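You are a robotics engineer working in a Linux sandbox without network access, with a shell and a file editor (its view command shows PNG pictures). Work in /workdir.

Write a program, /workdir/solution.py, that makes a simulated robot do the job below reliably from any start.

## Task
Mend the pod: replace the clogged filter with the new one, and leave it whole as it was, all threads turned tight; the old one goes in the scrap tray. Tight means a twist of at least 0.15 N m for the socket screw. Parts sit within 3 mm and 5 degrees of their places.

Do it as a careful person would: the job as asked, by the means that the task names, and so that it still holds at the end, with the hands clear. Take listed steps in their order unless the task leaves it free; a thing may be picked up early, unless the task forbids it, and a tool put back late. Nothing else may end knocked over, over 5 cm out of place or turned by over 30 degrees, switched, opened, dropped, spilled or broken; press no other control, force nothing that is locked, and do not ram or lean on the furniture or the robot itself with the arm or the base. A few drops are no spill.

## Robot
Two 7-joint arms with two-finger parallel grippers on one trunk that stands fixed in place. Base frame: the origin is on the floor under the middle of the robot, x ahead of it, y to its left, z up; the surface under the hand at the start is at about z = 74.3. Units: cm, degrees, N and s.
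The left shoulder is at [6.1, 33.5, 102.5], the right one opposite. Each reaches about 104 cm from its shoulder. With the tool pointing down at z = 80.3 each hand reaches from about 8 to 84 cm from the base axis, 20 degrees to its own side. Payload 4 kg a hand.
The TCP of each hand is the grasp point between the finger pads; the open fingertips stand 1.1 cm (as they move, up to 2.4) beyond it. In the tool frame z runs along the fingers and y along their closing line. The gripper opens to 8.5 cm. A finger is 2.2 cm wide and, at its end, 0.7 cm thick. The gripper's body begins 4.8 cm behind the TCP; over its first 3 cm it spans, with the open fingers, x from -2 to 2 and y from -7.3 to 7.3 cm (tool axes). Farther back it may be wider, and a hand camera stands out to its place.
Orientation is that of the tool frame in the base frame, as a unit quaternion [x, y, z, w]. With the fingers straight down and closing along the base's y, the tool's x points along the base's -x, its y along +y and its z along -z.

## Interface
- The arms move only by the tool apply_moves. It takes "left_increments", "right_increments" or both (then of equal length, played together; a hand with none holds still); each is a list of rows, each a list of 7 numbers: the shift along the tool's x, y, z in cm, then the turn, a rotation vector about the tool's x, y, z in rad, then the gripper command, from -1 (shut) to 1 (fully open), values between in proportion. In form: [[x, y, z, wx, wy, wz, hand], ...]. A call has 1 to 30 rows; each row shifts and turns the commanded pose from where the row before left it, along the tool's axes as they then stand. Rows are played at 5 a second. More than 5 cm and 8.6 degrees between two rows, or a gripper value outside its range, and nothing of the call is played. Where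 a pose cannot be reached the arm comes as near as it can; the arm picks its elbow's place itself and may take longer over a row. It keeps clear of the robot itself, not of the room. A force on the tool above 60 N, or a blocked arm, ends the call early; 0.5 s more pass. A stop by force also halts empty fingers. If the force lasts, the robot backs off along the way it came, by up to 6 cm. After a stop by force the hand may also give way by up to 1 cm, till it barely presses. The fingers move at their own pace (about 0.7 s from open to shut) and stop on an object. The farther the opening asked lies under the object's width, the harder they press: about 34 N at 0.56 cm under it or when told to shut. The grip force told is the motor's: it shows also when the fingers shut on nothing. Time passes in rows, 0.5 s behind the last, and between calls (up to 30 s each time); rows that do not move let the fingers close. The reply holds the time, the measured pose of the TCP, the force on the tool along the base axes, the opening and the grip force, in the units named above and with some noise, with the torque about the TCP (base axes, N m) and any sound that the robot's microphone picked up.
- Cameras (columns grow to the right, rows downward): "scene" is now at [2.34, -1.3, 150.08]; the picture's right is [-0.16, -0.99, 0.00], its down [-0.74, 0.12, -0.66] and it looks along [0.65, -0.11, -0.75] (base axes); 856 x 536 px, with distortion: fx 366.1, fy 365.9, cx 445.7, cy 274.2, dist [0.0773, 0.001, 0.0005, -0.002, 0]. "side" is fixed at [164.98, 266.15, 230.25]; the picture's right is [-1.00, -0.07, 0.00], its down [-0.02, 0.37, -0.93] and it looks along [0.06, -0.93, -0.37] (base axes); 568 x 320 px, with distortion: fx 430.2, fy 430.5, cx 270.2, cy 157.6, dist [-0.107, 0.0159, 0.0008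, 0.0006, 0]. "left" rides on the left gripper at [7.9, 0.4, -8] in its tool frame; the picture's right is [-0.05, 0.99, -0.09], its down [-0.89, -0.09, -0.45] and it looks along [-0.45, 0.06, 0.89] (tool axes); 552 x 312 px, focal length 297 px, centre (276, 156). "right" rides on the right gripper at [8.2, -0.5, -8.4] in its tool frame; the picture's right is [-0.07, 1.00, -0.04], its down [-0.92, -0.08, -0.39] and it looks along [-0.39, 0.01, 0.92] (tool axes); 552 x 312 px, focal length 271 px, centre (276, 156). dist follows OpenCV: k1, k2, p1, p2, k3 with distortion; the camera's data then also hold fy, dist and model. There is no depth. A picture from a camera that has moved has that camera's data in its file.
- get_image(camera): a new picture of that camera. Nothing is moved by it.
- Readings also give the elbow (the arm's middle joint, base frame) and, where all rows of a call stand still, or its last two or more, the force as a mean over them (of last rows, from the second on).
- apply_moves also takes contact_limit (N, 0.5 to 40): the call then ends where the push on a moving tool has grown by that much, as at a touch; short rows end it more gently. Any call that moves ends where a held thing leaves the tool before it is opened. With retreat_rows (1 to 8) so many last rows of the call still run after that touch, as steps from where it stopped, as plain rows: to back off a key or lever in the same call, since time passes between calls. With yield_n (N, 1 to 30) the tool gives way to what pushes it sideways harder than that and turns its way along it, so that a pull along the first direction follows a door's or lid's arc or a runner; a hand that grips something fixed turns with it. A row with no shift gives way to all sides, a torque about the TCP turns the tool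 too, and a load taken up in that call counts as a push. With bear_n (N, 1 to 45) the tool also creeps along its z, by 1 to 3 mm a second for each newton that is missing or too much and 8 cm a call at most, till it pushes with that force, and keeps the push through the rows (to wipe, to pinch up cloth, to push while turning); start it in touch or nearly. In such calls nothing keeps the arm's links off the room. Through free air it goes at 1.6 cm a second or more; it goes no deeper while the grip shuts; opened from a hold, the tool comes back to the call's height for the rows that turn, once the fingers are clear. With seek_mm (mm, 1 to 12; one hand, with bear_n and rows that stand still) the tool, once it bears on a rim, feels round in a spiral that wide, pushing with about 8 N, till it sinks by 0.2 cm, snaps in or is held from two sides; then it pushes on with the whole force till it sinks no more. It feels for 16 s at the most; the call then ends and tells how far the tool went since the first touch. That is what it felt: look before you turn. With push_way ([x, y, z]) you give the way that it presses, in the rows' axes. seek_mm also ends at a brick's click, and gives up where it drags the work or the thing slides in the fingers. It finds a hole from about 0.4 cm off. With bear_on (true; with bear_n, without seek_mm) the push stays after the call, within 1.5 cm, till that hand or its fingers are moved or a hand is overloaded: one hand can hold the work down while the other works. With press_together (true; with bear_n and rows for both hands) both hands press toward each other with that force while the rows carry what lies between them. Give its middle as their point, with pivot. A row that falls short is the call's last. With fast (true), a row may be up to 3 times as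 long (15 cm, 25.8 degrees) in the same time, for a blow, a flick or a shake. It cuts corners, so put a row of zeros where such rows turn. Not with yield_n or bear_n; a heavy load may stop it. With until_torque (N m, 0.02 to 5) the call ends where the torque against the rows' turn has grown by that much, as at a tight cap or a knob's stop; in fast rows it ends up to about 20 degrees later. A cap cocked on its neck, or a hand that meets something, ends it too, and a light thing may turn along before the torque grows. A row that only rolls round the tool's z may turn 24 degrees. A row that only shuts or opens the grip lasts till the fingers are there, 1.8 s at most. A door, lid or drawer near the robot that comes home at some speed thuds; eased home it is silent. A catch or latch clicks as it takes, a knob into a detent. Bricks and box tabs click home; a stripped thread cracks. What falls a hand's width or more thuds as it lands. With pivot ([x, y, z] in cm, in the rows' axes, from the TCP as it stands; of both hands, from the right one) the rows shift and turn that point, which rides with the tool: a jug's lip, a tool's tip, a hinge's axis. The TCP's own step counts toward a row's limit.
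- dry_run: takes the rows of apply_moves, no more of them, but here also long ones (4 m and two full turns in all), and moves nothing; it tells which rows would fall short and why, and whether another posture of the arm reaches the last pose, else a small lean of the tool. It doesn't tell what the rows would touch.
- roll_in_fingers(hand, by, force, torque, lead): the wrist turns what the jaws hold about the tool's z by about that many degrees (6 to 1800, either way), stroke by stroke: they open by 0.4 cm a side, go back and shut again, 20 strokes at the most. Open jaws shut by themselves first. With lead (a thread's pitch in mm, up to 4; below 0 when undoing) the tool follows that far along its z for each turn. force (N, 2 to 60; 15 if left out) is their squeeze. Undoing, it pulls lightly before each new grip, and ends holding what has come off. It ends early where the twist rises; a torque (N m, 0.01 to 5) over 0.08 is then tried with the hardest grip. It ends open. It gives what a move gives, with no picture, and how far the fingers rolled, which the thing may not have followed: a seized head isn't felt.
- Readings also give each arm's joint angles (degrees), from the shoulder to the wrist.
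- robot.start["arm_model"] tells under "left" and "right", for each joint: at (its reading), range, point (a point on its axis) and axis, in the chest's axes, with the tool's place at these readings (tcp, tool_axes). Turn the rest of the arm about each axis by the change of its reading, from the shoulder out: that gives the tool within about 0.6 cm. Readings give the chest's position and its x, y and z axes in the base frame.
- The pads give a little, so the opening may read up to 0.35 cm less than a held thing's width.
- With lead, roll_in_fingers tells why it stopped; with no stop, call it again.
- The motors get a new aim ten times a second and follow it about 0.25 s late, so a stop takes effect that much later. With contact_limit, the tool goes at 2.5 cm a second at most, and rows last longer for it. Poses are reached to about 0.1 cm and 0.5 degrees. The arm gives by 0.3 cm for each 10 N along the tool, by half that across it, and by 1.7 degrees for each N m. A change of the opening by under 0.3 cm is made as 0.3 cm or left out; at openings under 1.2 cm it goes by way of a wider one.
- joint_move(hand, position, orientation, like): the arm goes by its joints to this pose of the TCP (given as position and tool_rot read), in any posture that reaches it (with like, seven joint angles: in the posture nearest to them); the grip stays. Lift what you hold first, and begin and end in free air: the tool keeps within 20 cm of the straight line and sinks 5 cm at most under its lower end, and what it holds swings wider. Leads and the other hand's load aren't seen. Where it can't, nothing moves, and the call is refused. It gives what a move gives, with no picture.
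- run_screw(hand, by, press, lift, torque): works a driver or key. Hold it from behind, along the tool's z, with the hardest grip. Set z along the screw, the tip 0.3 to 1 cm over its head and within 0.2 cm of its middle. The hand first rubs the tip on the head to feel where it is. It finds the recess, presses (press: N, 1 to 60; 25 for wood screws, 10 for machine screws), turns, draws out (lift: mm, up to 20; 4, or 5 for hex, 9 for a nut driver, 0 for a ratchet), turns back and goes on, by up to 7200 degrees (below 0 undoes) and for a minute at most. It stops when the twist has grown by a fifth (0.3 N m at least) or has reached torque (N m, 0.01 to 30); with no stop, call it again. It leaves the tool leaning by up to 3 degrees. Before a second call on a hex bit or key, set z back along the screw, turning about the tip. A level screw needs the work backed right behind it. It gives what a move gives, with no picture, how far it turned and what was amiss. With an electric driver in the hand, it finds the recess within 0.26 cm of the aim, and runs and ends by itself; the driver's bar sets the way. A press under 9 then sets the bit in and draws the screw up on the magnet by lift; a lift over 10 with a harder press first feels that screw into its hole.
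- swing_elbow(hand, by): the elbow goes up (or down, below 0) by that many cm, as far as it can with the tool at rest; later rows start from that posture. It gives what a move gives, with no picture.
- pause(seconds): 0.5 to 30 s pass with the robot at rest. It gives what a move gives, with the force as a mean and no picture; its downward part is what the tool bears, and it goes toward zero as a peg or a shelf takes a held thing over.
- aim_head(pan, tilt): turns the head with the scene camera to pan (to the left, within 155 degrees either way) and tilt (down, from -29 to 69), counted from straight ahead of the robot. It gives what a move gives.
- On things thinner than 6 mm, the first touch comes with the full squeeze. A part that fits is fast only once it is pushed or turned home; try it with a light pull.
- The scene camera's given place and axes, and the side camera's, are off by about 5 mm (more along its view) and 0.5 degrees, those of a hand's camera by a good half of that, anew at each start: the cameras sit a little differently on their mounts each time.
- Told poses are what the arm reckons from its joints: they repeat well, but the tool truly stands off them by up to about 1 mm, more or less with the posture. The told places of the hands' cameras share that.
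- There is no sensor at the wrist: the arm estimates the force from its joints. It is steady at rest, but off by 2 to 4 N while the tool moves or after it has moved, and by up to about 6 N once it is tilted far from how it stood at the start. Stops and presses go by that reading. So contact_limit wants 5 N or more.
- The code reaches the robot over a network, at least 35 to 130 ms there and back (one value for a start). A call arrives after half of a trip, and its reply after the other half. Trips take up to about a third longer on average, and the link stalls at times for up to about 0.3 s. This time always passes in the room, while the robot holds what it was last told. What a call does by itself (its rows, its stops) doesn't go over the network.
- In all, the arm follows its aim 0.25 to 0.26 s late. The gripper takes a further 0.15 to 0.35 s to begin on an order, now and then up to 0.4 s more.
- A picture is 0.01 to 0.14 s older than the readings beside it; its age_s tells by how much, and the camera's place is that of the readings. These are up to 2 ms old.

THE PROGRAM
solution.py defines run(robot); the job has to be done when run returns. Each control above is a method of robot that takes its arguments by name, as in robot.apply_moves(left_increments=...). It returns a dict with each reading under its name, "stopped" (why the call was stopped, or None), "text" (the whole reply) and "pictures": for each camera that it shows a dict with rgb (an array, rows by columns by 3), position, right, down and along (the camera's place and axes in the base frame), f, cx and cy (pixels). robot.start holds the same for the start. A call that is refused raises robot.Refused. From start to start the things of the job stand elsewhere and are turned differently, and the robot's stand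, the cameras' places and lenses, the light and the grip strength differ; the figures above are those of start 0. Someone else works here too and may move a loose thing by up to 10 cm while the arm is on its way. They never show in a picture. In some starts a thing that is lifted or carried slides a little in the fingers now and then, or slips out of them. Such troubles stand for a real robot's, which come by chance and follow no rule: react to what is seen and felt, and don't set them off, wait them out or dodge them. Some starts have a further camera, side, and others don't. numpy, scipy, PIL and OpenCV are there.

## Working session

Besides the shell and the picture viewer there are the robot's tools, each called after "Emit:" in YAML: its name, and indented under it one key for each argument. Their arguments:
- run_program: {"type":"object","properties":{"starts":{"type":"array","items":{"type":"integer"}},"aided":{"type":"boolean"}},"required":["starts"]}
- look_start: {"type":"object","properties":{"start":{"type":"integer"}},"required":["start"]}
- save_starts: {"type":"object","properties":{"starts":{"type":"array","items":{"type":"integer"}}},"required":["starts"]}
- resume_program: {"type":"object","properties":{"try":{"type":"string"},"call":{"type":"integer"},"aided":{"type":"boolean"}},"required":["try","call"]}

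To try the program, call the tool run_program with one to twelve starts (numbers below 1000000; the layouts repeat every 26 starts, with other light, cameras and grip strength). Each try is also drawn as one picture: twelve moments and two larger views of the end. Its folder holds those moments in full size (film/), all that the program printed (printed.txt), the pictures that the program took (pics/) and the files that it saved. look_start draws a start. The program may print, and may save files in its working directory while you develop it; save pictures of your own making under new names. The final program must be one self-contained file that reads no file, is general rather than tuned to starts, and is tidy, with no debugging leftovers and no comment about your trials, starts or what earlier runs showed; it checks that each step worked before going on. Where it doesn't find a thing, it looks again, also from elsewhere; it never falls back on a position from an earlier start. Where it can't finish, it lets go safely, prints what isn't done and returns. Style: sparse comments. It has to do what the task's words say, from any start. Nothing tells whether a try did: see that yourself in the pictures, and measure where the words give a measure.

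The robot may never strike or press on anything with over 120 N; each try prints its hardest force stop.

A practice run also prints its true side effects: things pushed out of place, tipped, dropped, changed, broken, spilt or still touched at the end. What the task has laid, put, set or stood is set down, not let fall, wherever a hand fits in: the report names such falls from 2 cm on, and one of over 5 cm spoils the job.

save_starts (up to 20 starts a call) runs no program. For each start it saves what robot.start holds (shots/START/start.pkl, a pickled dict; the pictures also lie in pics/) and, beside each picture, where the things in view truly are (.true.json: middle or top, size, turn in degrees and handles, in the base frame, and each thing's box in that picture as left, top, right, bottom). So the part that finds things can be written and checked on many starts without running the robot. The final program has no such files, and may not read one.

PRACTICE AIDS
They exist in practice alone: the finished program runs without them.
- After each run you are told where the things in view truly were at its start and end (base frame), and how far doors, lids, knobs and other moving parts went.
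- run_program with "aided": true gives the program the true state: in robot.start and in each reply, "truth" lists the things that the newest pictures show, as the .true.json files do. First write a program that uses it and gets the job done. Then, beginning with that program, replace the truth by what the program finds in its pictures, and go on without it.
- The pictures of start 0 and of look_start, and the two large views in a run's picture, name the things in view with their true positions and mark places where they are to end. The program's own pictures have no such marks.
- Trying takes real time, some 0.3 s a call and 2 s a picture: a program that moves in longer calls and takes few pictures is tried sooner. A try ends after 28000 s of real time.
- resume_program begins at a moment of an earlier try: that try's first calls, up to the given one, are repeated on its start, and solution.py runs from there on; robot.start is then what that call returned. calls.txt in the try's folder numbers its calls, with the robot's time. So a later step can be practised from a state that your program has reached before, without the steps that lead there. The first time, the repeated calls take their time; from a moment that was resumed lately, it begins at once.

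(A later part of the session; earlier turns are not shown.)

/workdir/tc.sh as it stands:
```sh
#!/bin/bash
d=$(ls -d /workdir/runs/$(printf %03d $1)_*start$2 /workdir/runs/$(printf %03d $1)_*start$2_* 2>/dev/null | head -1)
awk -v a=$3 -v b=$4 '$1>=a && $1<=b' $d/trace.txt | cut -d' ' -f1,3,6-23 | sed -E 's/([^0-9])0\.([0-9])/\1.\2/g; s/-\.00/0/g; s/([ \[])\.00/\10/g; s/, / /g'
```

Emit:
run_program:
  starts: [27,28,30,32,33,34,35,38,39,40,41,62]
  aided: true

```text
start 27: the program ran to its end; ended at 1617 s after 1014 calls; force stops 0; side effects: none; picture: runs/036_start27/film.png
truly, at the start (base frame, cm): new filter middle [59.8, 8.7, 75.5], turned -35.0 degrees; suction plate middle [67.3, 20.2, 81.9], turned -82.0 degrees; socket screw middle [66.5, 26.5, 80.8], turned -82.0 degrees; socket screw middle [68.2, 14.0, 80.8], turned -82.0 degrees; scrap tray top [65.8, -14.7, 74.4], turned -69.0 degrees; tee handle hex key middle [62.6, 50.4, 80.3], turned -82.0 degrees; scrap tray middle [65.8, -14.7, 75.6], turned -69.0 degrees
truly, at the end (base frame, cm): new filter middle [67.3, 20.2, 80.1], turned -130.0 degrees; suction plate middle [67.3, 20.2, 81.9], turned -82.0 degrees; socket screw middle [66.5, 26.5, 80.8], turned -101.0 degrees; socket screw middle [68.2, 14.0, 80.8], turned -21.0 degrees; clogged filter middle [65.8, -14.6, 75.9], turned -47.0 degrees; scrap tray top [65.8, -14.7, 74.4], turned -69.0 degrees; tee handle hex key middle [62.7, 50.2, 80.3], turned -82.0 degrees
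Trying again: the key has shifted in the fingers.
Trying again: the clogged filter slipped out of the fingers.
Trying again: the new filter slipped out of the fingers.
Trying again: the socket screw slipped out of the fingers.
Trying again: the socket screw is not where it should be.
Trying again: the socket screw cannot be put there as it is held.
Trying again: the socket screw slipped out of the fingers.
Trying again: the hex key is not where it should be.
The pod is mended.
t 1616.8 calls 1014 cpu 161

start 28: the program ran to its end; ended at 2464 s after 1591 calls; force stops 0; side effects: none; picture: runs/036_start28/film.png
truly, at the start (base frame, cm): new filter middle [79.1, -7.3, 76.2], turned 169.0 degrees; suction plate middle [68.0, 16.4, 82.5], turned -75.0 degrees; socket screw middle [66.4, 22.5, 81.4], turned -75.0 degrees; socket screw middle [69.6, 10.3, 81.4], turned -75.0 degrees; scrap tray top [68.5, -17.6, 75.1], turned -71.0 degrees; tee handle hex key middle [59.8, 45.8, 81.0], turned -75.0 degrees; scrap tray middle [68.5, -17.6, 76.2], turned -71.0 degrees
truly, at the end (base frame, cm): new filter middle [68.0, 16.3, 80.8], turned -153.0 degrees; suction plate middle [68.0, 16.4, 82.5], turned -75.0 degrees; socket screw middle [66.4, 22.5, 81.4], turned -86.0 degrees; socket screw middle [69.6, 10.3, 81.4], turned -71.0 degrees; clogged filter middle [68.6, -17.6, 76.6], turned 110.0 degrees; scrap tray top [68.5, -17.6, 75.1], turned -71.0 degrees; tee handle hex key middle [59.8, 45.8, 81.0], turned 104.0 degrees
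Trying again: the key has shifted in the fingers.
Trying again: the key has shifted in the fingers.
Trying again: the key has shifted in the fingers.
Trying again: the touch valve slipped out of the fingers.
Trying again: the clogged filter slipped out of the fingers.
Trying again: the hex key slipped out of the fingers.
Trying again: the right arm was stopped on its way.
Trying again: the right arm was stopped on its way.
Trying again: the right arm was stopped on its way.
Trying again: the right arm was stopped on its way.
Trying again: the left arm was stopped on its way.
Trying again: the key has shifted in the fingers.
Trying again: the right arm was stopped on its way.
The pod is mended.
t 2464.2 calls 1591 cpu 355

start 30: the program ran to its end; ended at 2318 s after 1318 calls; force stops 0; side effects: none; picture: runs/036_start30/film.png
truly, at the start (base frame, cm): new filter middle [53.7, 17.2, 75.6], turned 99.0 degrees; suction plate middle [67.8, 22.1, 81.9], turned -83.0 degrees; socket screw middle [67.0, 28.3, 80.8], turned -83.0 degrees; socket screw middle [68.6, 15.8, 80.8], turned -83.0 degrees; scrap tray top [83.6, -0.2, 74.5], turned -8.0 degrees; tee handle hex key middle [63.4, 52.3, 80.4], turned -83.0 degrees
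truly, at the end (base frame, cm): new filter middle [67.8, 22.1, 80.2], turned -158.0 degrees; suction plate middle [67.7, 22.1, 81.9], turned -82.0 degrees; socket screw middle [67.3, 39.8, 74.7], turned -26.0 degrees; socket screw middle [68.6, 15.8, 81.3], turned 51.0 degrees; clogged filter middle [83.5, -0.1, 76.0], turned -128.0 degrees; scrap tray top [83.6, -0.2, 74.5], turned -8.0 degrees; tee handle hex key middle [63.4, 52.3, 80.4], turned -83.0 degrees
Trying again: the key has shifted in the fingers.
Trying again: the suction plate slipped out of the fingers.
Trying again: the touch valve slipped out of the fingers.
Trying again: the new filter slipped out of the fingers.
Trying again: the suction plate slipped out of the fingers.
Trying again: the socket screw is not where it should be.
Trying again: the socket screw cannot be put there as it is held.
Trying again: the socket screw cannot be put there as it is held.
Trying again: the key has shifted in the fingers.
Trying again: the key has shifted in the fingers.
Stopped: a screw does not take hold. Not done: tighten the screws and put the key back.
t 2318.5 calls 1318 cpu 552

start 32: the program ran to its end; ended at 1847 s after 1110 calls; force stops 0; side effects: none; picture: runs/036_start32/film.png
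truly, at the start (base frame, cm): new filter middle [56.8, -0.8, 74.6], turned -176.0 degrees; touch valve middle [68.1, 23.9, 81.6], turned -87.0 degrees; suction plate middle [68.1, 23.9, 81.0], turned -87.0 degrees; socket screw middle [67.8, 30.2, 79.9], turned -87.0 degrees; socket screw middle [68.5, 17.6, 79.9], turned -87.0 degrees; scrap tray top [73.4, 2.1, 73.5], turned -81.0 degrees; tee handle hex key middle [65.9, 54.3, 79.4], turned -87.0 degrees; scrap tray middle [73.4, 2.1, 74.6], turned -81.0 degrees
truly, at the end (base frame, cm): suction plate middle [68.1, 23.9, 81.0], turned -87.0 degrees; socket screw middle [67.8, 30.2, 80.4], turned -10.0 degrees; socket screw middle [68.5, 17.6, 80.4], turned 79.0 degrees; clogged filter middle [73.5, 2.1, 75.0], turned -51.0 degrees; scrap tray top [73.4, 2.1, 73.5], turned -81.0 degrees; tee handle hex key middle [65.8, 54.4, 79.4], turned 94.0 degrees
Trying again: the hex key slipped out of the fingers.
Trying again: the socket screw slipped out of the fingers.
Trying again: the new filter slipped out of the fingers.
Trying again: the new filter is not where it should be.
Trying again: the suction plate slipped out of the fingers.
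Trying again: the socket screw slipped out of the fingers.
Trying again: the socket screw is not where it should be.
Trying again: the hex key slipped out of the fingers.
Trying again: the right arm was stopped on its way.
Trying again: the right arm was stopped on its way.
Trying again: the right arm was stopped on its way.
Trying again: the right arm was stopped on its way.
Trying again: the right arm was stopped on its way.
Trying again: the right arm was stopped on its way.
Trying again: the right arm was stopped on its way.
Trying again: the right arm was stopped on its way.
Trying again: the right arm was stopped on its way.
Stopped: the right arm was stopped on its way. Not done: tighten the screws and put the key back.
t 1846.8 calls 1110 cpu 280

start 33: the program ran to its end; ended at 1685 s after 990 calls; force stops 0; side effects: none; picture: runs/036_start33/film.png
truly, at the start (base frame, cm): new filter middle [71.7, 27.9, 75.1], turned 160.0 degrees; touch valve middle [66.9, 15.1, 82.0], turned -80.0 degrees; suction plate middle [66.9, 15.1, 81.4], turned -80.0 degrees; socket screw middle [65.8, 21.3, 80.3], turned -80.0 degrees; socket screw middle [68.0, 8.9, 80.3], turned -80.0 degrees; scrap tray top [69.9, -20.4, 74.0], turned -106.0 degrees; tee handle hex key middle [61.1, 45.1, 79.9], turned -80.0 degrees; scrap tray middle [69.9, -20.4, 75.1], turned -106.0 degrees
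truly, at the end (base frame, cm): new filter middle [66.9, 15.1, 79.7], turned 117.0 degrees; suction plate middle [66.9, 15.2, 81.4], turned -80.0 degrees; socket screw middle [65.8, 21.3, 80.8], turned -65.0 degrees; socket screw middle [62.8, 35.7, 78.7], turned -92.0 degrees; clogged filter middle [69.9, -20.4, 75.5], turned -106.0 degrees; scrap tray top [69.9, -20.4, 74.0], turned -106.0 degrees; tee handle hex key middle [61.1, 45.0, 79.9], turned -80.0 degrees
Trying again: the key has shifted in the fingers.
Trying again: the new filter slipped out of the fingers.
Trying again: the new filter is not where it should be.
Trying again: the touch valve slipped out of the fingers.
Trying again: the socket screw slipped out of the fingers.
Trying again: the left arm was stopped on its way.
Trying again: the left arm was stopped on its way.
Trying again: the left arm was stopped on its way.
Trying again: the left arm was stopped on its way.
Trying again: the left arm was stopped on its way.
Trying again: the left arm was stopped on its way.
Trying again: the left arm was stopped on its way.
Trying again: the left arm was stopped on its way.
Trying again: the left arm was stopped on its way.
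Stopped: the left arm was stopped on its way. Not done: put in the second screw; tighten the screws and put the key back.
t 1684.6 calls 990 cpu 341

start 34: the program ran to its end; ended at 3140 s after 1467 calls; force stops 0; side effects: none; picture: runs/036_start34/film.png
truly, at the start (base frame, cm): new filter middle [53.4, 16.5, 76.0], turned 65.0 degrees; suction plate middle [66.6, 20.6, 82.4], turned -88.0 degrees; socket screw middle [66.4, 26.9, 81.3], turned -88.0 degrees; socket screw middle [66.9, 14.3, 81.3], turned -88.0 degrees; scrap tray top [65.3, -2.0, 75.0], turned 47.0 degrees; tee handle hex key middle [65.1, 51.1, 80.8], turned -88.0 degrees; scrap tray middle [65.3, -2.0, 76.1], turned 47.0 degrees
truly, at the end (base frame, cm): new filter middle [66.7, 20.6, 80.6], turned 47.0 degrees; suction plate middle [66.7, 20.6, 82.4], turned -88.0 degrees; socket screw middle [66.4, 26.9, 81.3], turned -13.0 degrees; socket screw middle [66.9, 14.3, 81.3], turned -69.0 degrees; clogged filter middle [65.5, -2.1, 76.5], turned -88.0 degrees; scrap tray top [65.3, -2.0, 75.0], turned 47.0 degrees; tee handle hex key middle [65.1, 51.1, 80.8], turned -88.0 degrees
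Trying again: the hex key slipped out of the fingers.
Trying again: the hex key cannot be brought to its place.
Trying again: the hex key cannot be brought to its place.
Trying again: the hex key is not where it should be.
Trying again: the suction plate slipped out of the fingers.
Trying again: the suction plate cannot be brought to its place.
Trying again: the suction plate cannot be brought to its place.
Trying again: the suction plate cannot be brought to its place.
Trying again: the clogged filter slipped out of the fingers.
Trying again: the suction plate slipped out of the fingers.
Trying again: the socket screw is not where it should be.
The pod is mended.
t 3140.2 calls 1467 cpu 887

start 35: the program ran to its end; ended at 1583 s after 1211 calls; force stops 0; side effects: none; picture: runs/036_start35/film.png
truly, at the start (base frame, cm): new filter middle [75.4, 12.7, 75.4], turned 131.0 degrees; suction plate middle [68.4, -3.3, 81.7], turned -95.0 degrees; socket screw middle [68.9, 3.0, 80.6], turned -95.0 degrees; socket screw middle [67.9, -9.6, 80.6], turned -95.0 degrees; scrap tray top [68.3, -26.5, 74.3], turned -69.0 degrees; tee handle hex key middle [70.4, 27.2, 80.2], turned -95.0 degrees; scrap tray middle [68.3, -26.5, 75.3], turned -69.0 degrees
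truly, at the end (base frame, cm): suction plate middle [68.4, -3.3, 81.7], turned -95.0 degrees; socket screw middle [68.9, 3.0, 80.6], turned -43.0 degrees; socket screw middle [67.9, -9.6, 80.6], turned -54.0 degrees; clogged filter middle [68.4, -26.4, 75.8], turned -159.0 degrees; scrap tray top [68.3, -26.5, 74.3], turned -69.0 degrees
Trying again: the hex key is not where it should be.
Trying again: the socket screw slipped out of the fingers.
Trying again: the socket screw slipped out of the fingers.
Trying again: the new filter slipped out of the fingers.
Trying again: the suction plate is not where it should be.
Trying again: the socket screw slipped out of the fingers.
The pod is mended.
t 1582.9 calls 1211 cpu 144

start 38: the program ran to its end; ended at 2347 s after 919 calls; force stops 0; side effects: none; picture: runs/036_start38/film.png
truly, at the start (base frame, cm): new filter middle [61.0, -4.9, 76.4], turned 66.0 degrees; suction plate middle [67.3, 13.7, 82.7], turned -83.0 degrees; socket screw middle [66.5, 20.0, 81.6], turned -83.0 degrees; socket screw middle [68.2, 7.5, 81.6], turned -83.0 degrees; scrap tray top [67.4, -20.4, 75.3], turned -125.0 degrees; tee handle hex key middle [62.9, 43.9, 81.2], turned -83.0 degrees; scrap tray middle [67.4, -20.4, 76.5], turned -125.0 degrees; vacuum pod leaflet middle [86.3, 25.5, 87.4], turned -94.0 degrees
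truly, at the end (base frame, cm): new filter middle [61.0, -4.9, 76.4], turned 66.0 degrees; suction plate middle [50.1, 6.2, 76.5], turned -83.0 degrees; socket screw middle [63.6, 38.3, 80.0], turned -31.0 degrees; socket screw middle [64.2, 34.4, 80.0], turned 49.0 degrees; clogged filter middle [67.3, 13.7, 81.0], turned -81.0 degrees; scrap tray top [67.4, -20.4, 75.3], turned -125.0 degrees; tee handle hex key middle [62.9, 43.9, 81.2], turned -83.0 degrees
Trying again: the hex key slipped out of the fingers.
Trying again: the hex key slipped out of the fingers.
Trying again: the key has shifted in the fingers.
Trying again: the socket screw slipped out of the fingers.
Trying again: the touch valve slipped out of the fingers.
Trying again: no hand gets at the touch valve.
Trying again: no hand gets at the touch valve.
Trying again: no hand gets at the touch valve.
Trying again: no hand gets at the touch valve.
Stopped: the touch valve is nowhere to be seen. Not done: take off the touch valve; put the clogged filter in the scrap tray; fit the new filter; fit the touch valve; fit the suction plate; put in the first screw; put in the second screw; tighten the screws and put the key back.
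t 2346.7 calls 919 cpu 1014

start 39: the program ran to its end; ended at 2883 s after 1383 calls; force stops 0; side effects: none; picture: runs/036_start39/film.png
truly, at the start (base frame, cm): new filter middle [81.6, 17.0, 76.1], turned 172.0 degrees; suction plate middle [71.2, 26.5, 82.5], turned -76.0 degrees; socket screw middle [69.7, 32.6, 81.4], turned -76.0 degrees; scrap tray top [56.5, 10.4, 75.1], turned -139.0 degrees; tee handle hex key middle [63.4, 56.0, 80.9], turned -76.0 degrees; scrap tray middle [56.5, 10.4, 76.2], turned -139.0 degrees
truly, at the end (base frame, cm): new filter middle [71.3, 26.5, 80.7], turned 120.0 degrees; suction plate middle [71.2, 26.5, 82.5], turned -76.0 degrees; socket screw middle [72.7, 20.4, 81.9], turned -35.0 degrees; clogged filter middle [56.5, 10.5, 76.6], turned -48.0 degrees; scrap tray top [56.4, 10.5, 75.1], turned -139.0 degrees; tee handle hex key middle [42.0, 41.7, 80.3], turned -146.0 degrees
Trying again: the hex key slipped out of the fingers.
Trying again: the socket screw slipped out of the fingers.
Trying again: the socket screw cannot be put there as it is held.
Trying again: the suction plate slipped out of the fingers.
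Trying again: the socket screw is not where it should be.
Trying again: the socket screw is not where it should be.
Trying again: the left arm was stopped on its way.
Trying again: the hex key cannot be brought to its place.
Trying again: the hex key cannot be brought to its place.
Trying again: the hex key cannot be brought to its place.
Trying again: the hex key cannot be brought to its place.
Trying again: the hex key cannot be brought to its place.
Trying again: the hex key cannot be brought to its place.
Trying again: the hex key cannot be brought to its place.
Trying again: the hex key cannot be brought to its place.
Trying again: the hex key cannot be brought to its place.
Stopped: the hex key cannot be brought to its place. Not done: tighten the screws and put the key back.
t 2883.2 calls 1383 cpu 660

start 40: the program ran to its end; ended at 1655 s after 1085 calls; force stops 0; side effects: none; picture: runs/036_start40/film.png
truly, at the start (base frame, cm): new filter middle [71.8, 25.8, 75.4], turned -16.0 degrees; touch valve middle [64.2, 23.2, 82.3], turned -81.0 degrees; suction plate middle [64.2, 23.2, 81.7], turned -81.0 degrees; socket screw middle [63.3, 29.5, 80.6], turned -81.0 degrees; socket screw middle [65.2, 17.0, 80.6], turned -81.0 degrees; scrap tray top [73.4, 0.7, 74.3], turned -122.0 degrees; tee handle hex key middle [59.2, 53.3, 80.2], turned -81.0 degrees; scrap tray middle [73.4, 0.7, 75.5], turned -122.0 degrees
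truly, at the end (base frame, cm): new filter middle [64.2, 23.2, 80.0], turned -134.0 degrees; suction plate middle [64.3, 23.2, 81.7], turned -81.0 degrees; socket screw middle [63.3, 29.5, 80.6], turned 109.0 degrees; socket screw middle [65.2, 17.0, 80.6], turned -159.0 degrees; clogged filter middle [73.4, 0.7, 75.8], turned -61.0 degrees; scrap tray top [73.4, 0.7, 74.3], turned -122.0 degrees; tee handle hex key middle [59.2, 53.3, 80.2], turned -82.0 degrees
Trying again: the hex key slipped out of the fingers.
Trying again: the key has shifted in the fingers.
Trying again: the suction plate slipped out of the fingers.
Trying again: the new filter slipped out of the fingers.
Trying again: the new filter is not where it should be.
Trying again: the socket screw is not where it should be.
Trying again: the socket screw slipped out of the fingers.
The pod is mended.
t 1654.8 calls 1085 cpu 290

start 41: the program ran to its end; ended at 2170 s after 1044 calls; force stops 0; side effects: none; picture: runs/036_start41/film.png
truly, at the start (base frame, cm): new filter middle [72.1, 47.3, 75.0], turned 167.0 degrees; touch valve middle [66.2, 27.3, 82.0], turned -83.0 degrees; suction plate middle [66.2, 27.3, 81.4], turned -83.0 degrees; socket screw middle [65.5, 33.6, 80.3], turned -83.0 degrees; socket screw middle [67.0, 21.1, 80.3], turned -83.0 degrees; scrap tray top [53.8, 11.8, 74.0], turned 71.0 degrees; tee handle hex key middle [62.1, 57.5, 79.8], turned -83.0 degrees; scrap tray middle [53.8, 11.8, 75.2], turned 71.0 degrees
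truly, at the end (base frame, cm): 
Trying again: the hex key slipped out of the fingers.
Trying again: the hex key is not where it should be.
Trying again: the hex key is not where it should be.
Trying again: the suction plate slipped out of the fingers.
Trying again: the left hand met resistance.
Trying again: the suction plate cannot be brought to its place.
Trying again: the suction plate cannot be brought to its place.
Trying again: the suction plate cannot be brought to its place.
Trying again: the suction plate cannot be brought to its place.
Trying again: the suction plate cannot be brought to its place.
Trying again: the suction plate cannot be brought to its place.
Trying again: the suction plate cannot be brought to its place.
Trying again: the suction plate cannot be brought to its place.
Stopped: the suction plate cannot be brought to its place. Not done: take off the suction plate; take off the touch valve; put the clogged filter in the scrap tray; fit the new filter; fit the touch valve; fit the suction plate; put in the first screw; put in the second screw; tighten the screws and put the key back.
t 2170.2 calls 1044 cpu 501

start 62: the program ran to its end; ended at 546 s after 145 calls; force stops 0; side effects: none; picture: runs/036_start62/film.png
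truly, at the start (base frame, cm): new filter middle [64.3, 1.4, 75.6], turned 146.0 degrees; suction plate middle [70.6, -9.2, 81.9], turned -98.0 degrees; socket screw middle [71.5, -3.0, 80.8], turned -98.0 degrees; socket screw middle [69.6, -15.5, 80.8], turned -98.0 degrees; scrap tray top [58.1, -42.1, 74.5], turned -119.0 degrees; scrap tray middle [58.1, -42.1, 75.6], turned -119.0 degrees; tee handle hex key middle [74.6, 21.0, 80.4], turned -98.0 degrees
truly, at the end (base frame, cm): new filter middle [64.3, 1.4, 75.6], turned 146.0 degrees; suction plate middle [70.6, -9.2, 81.9], turned -98.0 degrees; socket screw middle [71.5, -3.0, 80.8], turned -98.0 degrees; socket screw middle [69.6, -15.5, 80.8], turned -98.0 degrees; scrap tray top [58.1, -42.1, 74.5], turned -119.0 degrees; scrap tray middle [58.1, -42.1, 75.6], turned -119.0 degrees
Trying again: the hex key slipped out of the fingers.
Stopped: the hex key is nowhere to be seen. Not done: undo the screws; take out the first screw; take out the second screw; take off the suction plate; take off the touch valve; put the clogged filter in the scrap tray; fit the new filter; fit the touch valve; fit the suction plate; put in the first screw; put in the second screw; tighten the screws and put the key back.
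t 546.4 calls 145 cpu 332
```

```bash
cd /workdir && cat > ev.sh <<'EOF'
#!/bin/bash
# ev.sh run start from to : main events only
awk -v a=$3 -v b=$4 '{n=($1=="PRINT")?$2:$1} n>=a&&n<=b' /workdir/runs/$(printf %03d $1)_start$2/log.txt | grep -E "${5:-PRINT|INJECT| locate | plan | drag | put | reply |SLID}" | sed -E 's/^([0-9]+) [0-9.]+ /\1 /; s/(socket|touch|suction|hex|Trying again: the) //; s/([0-9]{2})\.[0-9]+/\1/g; s/([^0-9])0\.([0-9])/\1.\2/g; s/ yaw [^ ]+//; s/locate (\w+) [0-9]+ [0-9] \[([^]]* )?([^] ]+)\]/loc \1 \3/' | cut -c1-${W:-150}
EOF
chmod +x ev.sh; grep -n "stopped on its way" runs/036_start32/log.txt runs/036_start33/log.txt | sed -n '1p;11p'; n=$(grep -m1 "stopped on its way" runs/036_start32/log.txt | cut -d' ' -f2); W=230 ./ev.sh 36 32 $((n-14)) $((n+3)); n=$(grep -m1 "stopped on its way" runs/036_start33/log.txt | cut -d' ' -f2); W=230 ./ev.sh 36 33 $((n-14)) $((n+3))
```

```text
runs/036_start32/log.txt:302:PRINT 713 Trying again: the right arm was stopped on its way.
runs/036_start33/log.txt:305:PRINT 725 Trying again: the left arm was stopped on its way.
702 key plan 7.48 [[-.00 -.00 .00] 19 -16]
713 reply move [right hand out of reach, approached as far as the arm can: row 28 (row 28: the arm would meet the other arm; short by 2.1 cm and 6.0 degrees)]
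PRINT 713 right arm was stopped on its way.
711 put screw [.03 -.06 .04]
715 plan screw left [.00 -15] [.00 -58] [68 8.97 79] .00 .00 1.30
725 reply move [left hand out of reach, approached as far as the arm can: row 17 (row 17: joint 1 at its end (1 is at the shoulder); short by .7 cm and 4.0 degrees)]
PRINT 725 left arm was stopped on its way.
726 reply creep [left hand out of reach, approached as far as the arm can: row 5 (row 5: joint 1 at its end (1 is at the shoulder); short by .4 cm and 1.0 degrees)]
```

```bash
cd /workdir && cat tc.sh | tail -1; f(){ awk -v a=$2 -v b=$3 '$1>=a&&$1<=b' runs/036_start$1/trace.txt | sed -E 's/ d .* w [0-9.]+ [0-9.-]+//; s/([0-9]{2})\.[0-9]+/\1/g' | cut -c1-${4:-100}; }; f 32 695 722; grep -h watch runs/036_start32/log.txt | cut -c1-130| head -6; echo; f 33 690 727 | grep travel; grep -c "other arm" runs/036_start28/log.txt; grep -h " reply " runs/036_*/log.txt | grep -o "(row [0-9]*: [^;]*" | sed 's/row [0-9]*//' | sort | uniq -c
```

```text
awk -v a=$3 -v b=$4 '$1>=a && $1<=b' $d/trace.txt | cut -d' ' -f1,3,6-23 | sed -E 's/([^0-9])0\.([0-9])/\1.\2/g; s/-\.00/0/g; s/([ \[])\.00/\10/g; s/, / /g'
695 1190 lower put l [65 53 86] [15, 58, 33, 68, 17, 59, 82] 
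696 1191 lower put l [65 53 86] [15, 58, 33, 68, 17, 59, 81] 
697 1192 lower put l [65 53 85] [15, 58, 33, 68, 17, 58, 81] 
698 1192 lower put l [65 53 85] [15, 59, 33, 68, 17, 58, 81] 
699 1193 release put l [65 53 85] [15, 58, 33, 68, 17, 58, 81] 
700 1195 set_fingers release l [65 53 85] [15, 59, 33, 69, 17, 58, 81] 
701 1196 move release l [66 51 88] [17, 57, 32, 67, 17, 62, 81] 
703 1200 move travel l [65 54 87] [-7, 55, 32, 55, -26, 76, 30] 
705 1201 move take l [65 54 87] [-6, 55, 32, 57, -26, 74, 30] 
706 1203 creep take l [65 54 84] [-6, 56, 32, 58, -26, 71, 30] 
708 1204 move take l [65 54 84] [-6, 56, 32, 58, -26, 71, 30] 
709 1206 set_fingers take l [65 54 84] [-6, 56, 32, 58, -26, 71, 30] 
711 1209 creep take l [65 54 89] [-6, 53, 32, 54, -24, 78, 29] 
712 1212 move travel l [67 30 93] [23, 54, 55, 56, -42, 87, -95] 
713 1219 move travel r [51 22 100] [26, 45, -53, 82, 75, 47, 66] ['right hand out of reach, approach
714 1220 creep recover l [67 30 95] [22, 53, 55, 53, -41, 89, -96] 
715 1227 move travel r [36 -50 111] [-78, 10, -58, 87, 8, 87, -9] 
716 1231 move travel l [65 54 90] [-7, 53, 32, 53, -26, 79, 29] 
717 1238 move travel r [59 30 93] [28, 60, -36, 55, 11, 32, -108] 
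718 1240 move travel r [62 38 91] [37, 72, -34, 32, 9, 37, -108] 
721 1242 creep lower l [65 54 89] [-7, 54, 32, 54, -26, 78, 29] 
722 1242 lower put l [65 54 89] [-8, 54, 32, 53, -26, 79, 30] 
102 192.7 watch 11.06 [[60.35 2.16 0.00] 16.71 -31.93] [-0.48 0.84 -0.26] [-0.82 0.57 0.00]
167 323.9 watch 10.55 [[60.35 2.16 0.00] 6.22 -21.44] [-0.48 0.84 -0.26] [-0.71 0.71 0.00]
231 448.0 watch 10.24 [[47.09 -13.88 0.00] 44.82 -111.45] [0.00 0.97 -0.26] [0.06 -1.00 -0.00]
712 1212.9 watch 11.68 [[26.95 -32.90 0.00] 55.92 120.46] [0.88 0.23 -0.42] [0.91 0.42 0.00]
716 1231.0 watch 10.24 [[47.09 -13.88 0.00] 44.83 -111.46] [0.00 0.97 -0.26] [0.06 -1.00 -0.00]
749 1276.7 watch 11.68 [[26.95 -32.90 0.00] 55.92 120.46] [0.88 0.23 -0.42] [0.91 0.42 -0.00]

691 1296 move travel l [55 44 87] [110, -88, 71, 106, 81, 81, -20] 
693 1298 move travel l [56 37 87] [128, -71, 83, 112, 88, 82, -100] 
695 1301 move travel l [55 35 86] [146, -65, 96, 115, 95, 94, -53] 
697 1319 move travel l [50 10 79] [146, -89, 88, 127, 112, 66, -47] 
706 1330 move travel l [43 8.33 77] [171, -91, 95, 67, 49, 101, -70] 
716 1343 move travel l [41 7.86 80] [170, -78, 88, 108, 78, 88, -48] 
725 1354 move travel l [63 9.02 89] [175, -69, 98, 60, 68, 93, -127] ['left hand out of reach, appro
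7
     37 (: joint 1 at its end (1 is at the shoulder)
      3 (: joint 6 at its end (1 is at the shoulder)
     16 (: the arm would meet the other arm
```

```bash
cd /workdir && awk '{match($0,/\[-?[0-9]+, -?[0-9]+, -?[0-9]+, -?[0-9]+, -?[0-9]+, -?[0-9]+, -?[0-9]+\]/); s=substr($0,RSTART,RLENGTH); split(s,a,/[\[,]/); if(a[3]<-12 && $4=="travel" && n++<5) print $1,$5,$6,$7,$8,s}' runs/036_start33/trace.txt; g(){ n=$(grep -m$3 "$2" runs/036_start$1/log.txt | tail -1 | cut -d' ' -f2); ./ev.sh 36 $1 $((n-1)) 9999 | head -$4; }; echo 34; g 34 "key slipped" 1 7; g 34 "plate slipped" 1 6; echo 39; g 39 "left arm was" 1 8; echo 41; g 41 "plate slipped" 1 11
```

```text
635 l [53.41 5.82 98.63] [175, -58, 94, 71, 59, 97, -40]
636 l [53.39 5.73 98.68] [175, -58, 94, 71, 58, 96, -39]
637 l [48.52 21.54 98.08] [148, -53, 87, 94, 52, 90, -50]
639 l [45.97 14.38 86.79] [135, -69, 87, 127, 83, 51, -61]
641 l [45.99 10.12 88.14] [159, -56, 94, 115, 74, 66, -66]
34
40 INJECT key move [-.22 15 8.24] .00
PRINT 40 hex key slipped out of the fingers.
47 loc key .29 at [82 28 78] tilt 100 #13
55 loc key .69 at [80 30 80] tilt 180 #15
55 drag key [-.82 1.32 .00] left [[-.00 -12 .00] -2.20 2.20]
65 loc key .69 ERR [.06 .03 -.06] tilt 180/180 #16
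65 drag key [-.82 1.32 .00] left [[-6.00 -10 .00] .60 -30]
563 INJECT plate move [-11 -7.93 6.35] 4.60
PRINT 563 suction plate slipped out of the fingers.
570 loc plate .73 ERR [.13 -.07 -.11] tilt .0/0 #79
570 drag plate [-.82 1.32 .00] left [[-.00 .00 .00] -19 -10]
580 loc plate .82 ERR [.13 -.08 -.11] tilt .0/0 #80
580 drag plate [-.82 1.32 .00] left [[-.00 -.00 .00] -19 49]
39
643 INJECT key move [-.31 21 7.84] 2.00
PRINT 643 left arm was stopped on its way.
647 reply move [stopped in row 7 (left hand): the held thing left the tool; the commanded pose is now the measured one]
648 reply creep [stopped in row 10 (left hand): the force on the tool changed by as much as was asked; the commanded pose now lies on the row's line, 
658 loc key .71 ERR [-.05 -.07 -.04] tilt 180/180 #114
658 drag key [-1.51 -.37 .00] left [[-.00 -.00 .00] 18 11]
668 loc key .71 ERR [-.04 .03 -.04] tilt 180/180 #115
668 drag key [-1.51 -.37 .00] left [[-.00 .00 .00] 18 -48]
41
382 INJECT plate move [-8.61 4.44 7.28] 4.60
PRINT 382 suction plate slipped out of the fingers.
389 loc plate .74 ERR [.01 -.09 -.00] tilt 179/180 #58
389 drag plate [-4.98 6.62 .00] left [[-.00 -.00 .00] -10 10]
391 reply creep [stopped in row 7 (left hand): the force on the tool changed by as much as was asked; the commanded pose now lies on the row's line, a
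PRINT 393 left hand met resistance.
400 loc plate .77 at [48 28 75] tilt 179 #59
400 drag plate [-4.98 6.62 .00] left [[-.00 .00 .00] -10 -49]
410 loc plate .77 at [49 32 75] tilt 179 #60
410 drag plate [-1.54 -.19 .00] left [[-.00 -.00 .00] -.08 .08]
420 loc plate .79 at [48 32 75] tilt 179 #61
```

```bash
cd /workdir && awk '$1>=630&&$1<=635' runs/036_start33/trace.txt | sed -E 's/ d .* w [0-9.]+ [0-9.-]+//; s/([0-9]{2})\.[0-9]+/\1/g' | cut -c1-90; ./tc.sh 36 34 571 574;  grep " locate suction" runs/036_start34/log.txt | wc -l; awk '$1==570||$1==580||$1==590||$1==700' runs/036_start34/truth.txt | grep -o "sucpla [^|]*"; python3 lv.py 36:34 79 15 36:39 114 36:41 58 v=1 c=4 s=1 crop=400x312
```

```text
630 1140 move travel l [46 6.69 88] [79, 39, 51, 103, -14, 44, 35] 
632 1152 move travel l [36 50 111] [89, -8, 113, 90, 7, 87, -6] 
635 1159 move travel l [53 5.82 98] [175, -58, 94, 71, 59, 97, -40] ['left hand out of rea
571 move [59.26 14.29 83.61] d [.03 .06 0] [.14 .08 .20] F [.1 .2 -.1] -.11 w .0 44.0
572 creep [59.21 14.23 80.50] d [-.02 0 -.01] [.25 .05 .20] F [.0 -.9 1.2] .02 w .0 44.2
573 drag [58.50 15.40 80.11] d [.10 -.15 .25] [.08 -.14 .09] F [2.4 -3.5 4.5] -.14 w .0 44.9
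574 move [58.35 15.59 83.43] d [-.05 .04 .07] [-.25 -.05 .09] F [1.4 -1.6 -.7] -.42 w .0 44.2
33
sucpla [59.10 14.30 76.20] y-89.0 t0 
sucpla [59.10 14.30 76.20] y-89.0 t0 
sucpla [59.10 14.30 76.20] y-89.0 t0 
```

View /workdir/pics/a.png

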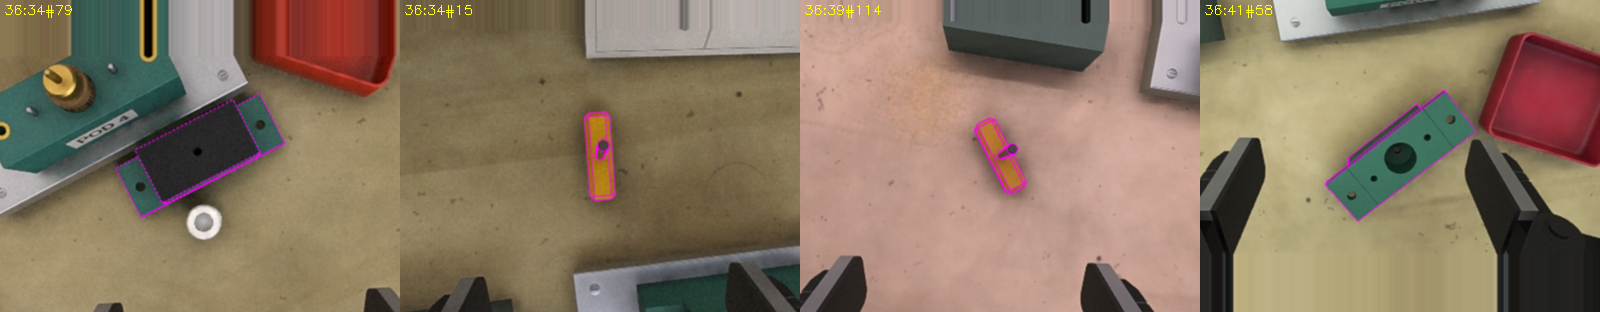

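```bash
cd /workdir && g(){ n=$(grep -m$3 "$2" runs/036_start$1/log.txt | tail -1 | cut -d' ' -f2); W=120 ./ev.sh 36 $1 $((n-${5:-1})) 9999 "$6" | head -$4; }; echo 30; g 30 "screw is not where" 1 16 12 "PRINT|INJECT| locate | plan | drag | put |SLID|follow"; echo 38; g 38 "valve slipped" 1 7; echo 62; g 62 "key slipped" 1 14 1 "INJECT|locate|spot"; grep -o "hexkey [^|]*" runs/036_start62/truth.txt | uniq | tail -2; grep -o "touval [^|]*" runs/036_start38/truth.txt | uniq | tail -3
```

```text
30
662 put plate [.03 -.05 -.00]
666 follow plate .85 [-.05 -.03 .00 .00 .00 -.09] ERR [-.05 .00 -.02] tilt .0/0 #123
666 STEP put in the first screw
666 plan screw left [.00 83] [.00 -78] [66 28 80] .00 .00 1.30
668 follow screw .73 [-.01 .00 .00 .00 .00 .00] ERR [-.08 .10 -.02] tilt .0/0 #124
671 follow screw .00 [-.02 -.01 .00 .00 .00 .00] ERR [-.06 .08 -.02] tilt .0/0 #125
PRINT 671 socket screw is not where it should be.
678 loc screw .62 ERR [.11 .18 -.04] tilt 7.9/0 #126
678 plan screw left [7.87 -77] [.00 -78] [66 28 80] 7.87 .00 1.30
680 follow screw .78 [-.04 -.01 .00 .00 .00 -.00] ERR [.08 .21 -.04] tilt 7.9/0 #127
683 follow screw .67 [.01 -.03 .00 .00 .00 -.00] ERR [.06 .19 -.04] tilt 7.9/0 #128
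689 SLID [.45 .18 .65 .67 .58 .62] [-.70 1.03 -32] ERR [-.06 1.53 -.94] tilt 32/8 #129
691 SLID [.20 .32 .35 .36 .38 .36] [-.74 1.23 .28] ERR [-.03 -.74 -3.01] tilt .2/33 #130
698 put screw [-.01 .02 -.10]
702 follow screw .42 [.05 -.02 .00 .00 .00 -.00] ERR [-.30 -11 6.58] tilt .0/76 #132
702 STEP put in the second screw
38
444 INJECT valve move [-4.08 3.40 9.42] 1.80
444 reply move [heard: thud]
PRINT 444 touch valve slipped out of the fingers.
451 loc valve .20 at [67 14 82] tilt 124 #72
459 loc valve .19 at [66 13 81] tilt 125 #74
470 loc valve .22 at [73 -21 76] tilt 83 #77
479 loc valve .20 at [66 13 82] tilt 16 #79
62
40 INJECT key move [-.62 11 9.90] .00
47 loc key .24 ERR [-.73 .58 .93] tilt 66/82 #13
49 spot key 1 [.27 .30 .32] ERR [4.54 -8.30 -2.21] tilt 86/82 #14
55 loc key .10 ERR [-.03 1.21 2.85] tilt 123/82 #15
58 spot key 1 [.00 .33 .34] at [72 -4.56 80] tilt .0 #16
60 spot key 1 [.30 .43 .45] ERR [5.21 -7.33 -2.21] tilt 86/82 #17
66 loc key .08 ERR [-4.75 -3.15 5.97] tilt 106/82 #18
68 spot key 1 [.27 .30 .31] ERR [4.15 -8.64 -2.21] tilt 86/82 #19
74 loc key .09 ERR [-.59 -.14 2.66] tilt .0/82 #20
76 spot key 1 [.40 .43 .44] ERR [4.86 -7.60 -2.21] tilt 86/82 #21
82 loc key .20 ERR [-.82 .65 .97] tilt 67/82 #22
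84 spot key 0 [] #23
86 spot key 1 [.30 .32 .39] ERR [2.07 -7.11 3.26] tilt .0/82 #24
92 loc key .12 ERR [-1.37 2.06 3.72] tilt 123/82 #25
hexkey [78.10 -1.00 77.00] y-162.0 t82
hexkey [78.10 -1.00 77.00] y-162.0 t82 
touval [67.30 13.70 83.30] y-83.0 t0 
touval [67.30 13.60 83.40] y-83.0 t0 
```

```bash
cd /workdir && W=70 ./ev.sh 36 38 480 9999 "locate|PRINT" | awk '$4>0.3' | head -5; python3 sv.py 36:30 125 129 130 132 s=1 crop=330x280 c=4; cp pics/a.png pics/b.png; n=$(grep " locate touch" runs/036_start38/log.txt | awk '{s=$0; match(s,/[0-9.]+\] (ERR|at)/); print substr(s,RSTART,4), $NF}' | sort -r | head -1 | sed 's/.*#//'); python3 lv.py 36:62 22 36:38 $n v=01 c=4 s=1 crop=330x280; python3 -c "
import cv2,numpy as np; cv2.imwrite('pics/a.png',np.vstack([cv2.imread('pics/b.png'),cv2.imread('pics/a.png')]))"
```

```text
490 loc valve .31 at [71 -22 75] tilt 105 #82
504 loc valve .34 at [70 -24 75] tilt 101 #86
PRINT 543 Trying again: no hand gets at the valve.
580 loc valve .36 at [70 -24 74] tilt 99 #105
PRINT 649 Trying again: no hand gets at the valve.
```

View /workdir/pics/a.png

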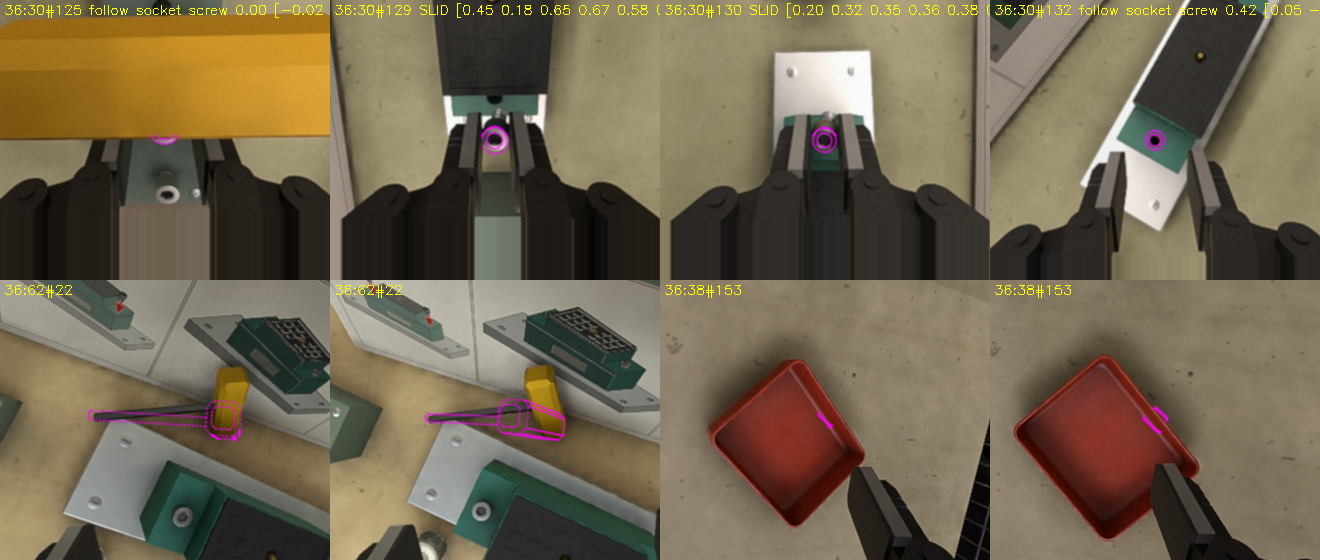

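```bash
cd /workdir && ls runs/036_start38/pics | grep scene | head -4; f=$(ls runs/036_start38/pics/*scene.png | tail -1); python3 -c "
import cv2; i=cv2.imread('$f'); cv2.imwrite('pics/a.png',cv2.resize(i[90:480,90:800],None,fx=1.6,fy=1.6))"; awk '$1>=444' runs/036_start38/truth.txt | grep -c touval
```

```text
000_scene.json
000_scene.png
006_scene.json
006_scene.png
0
```

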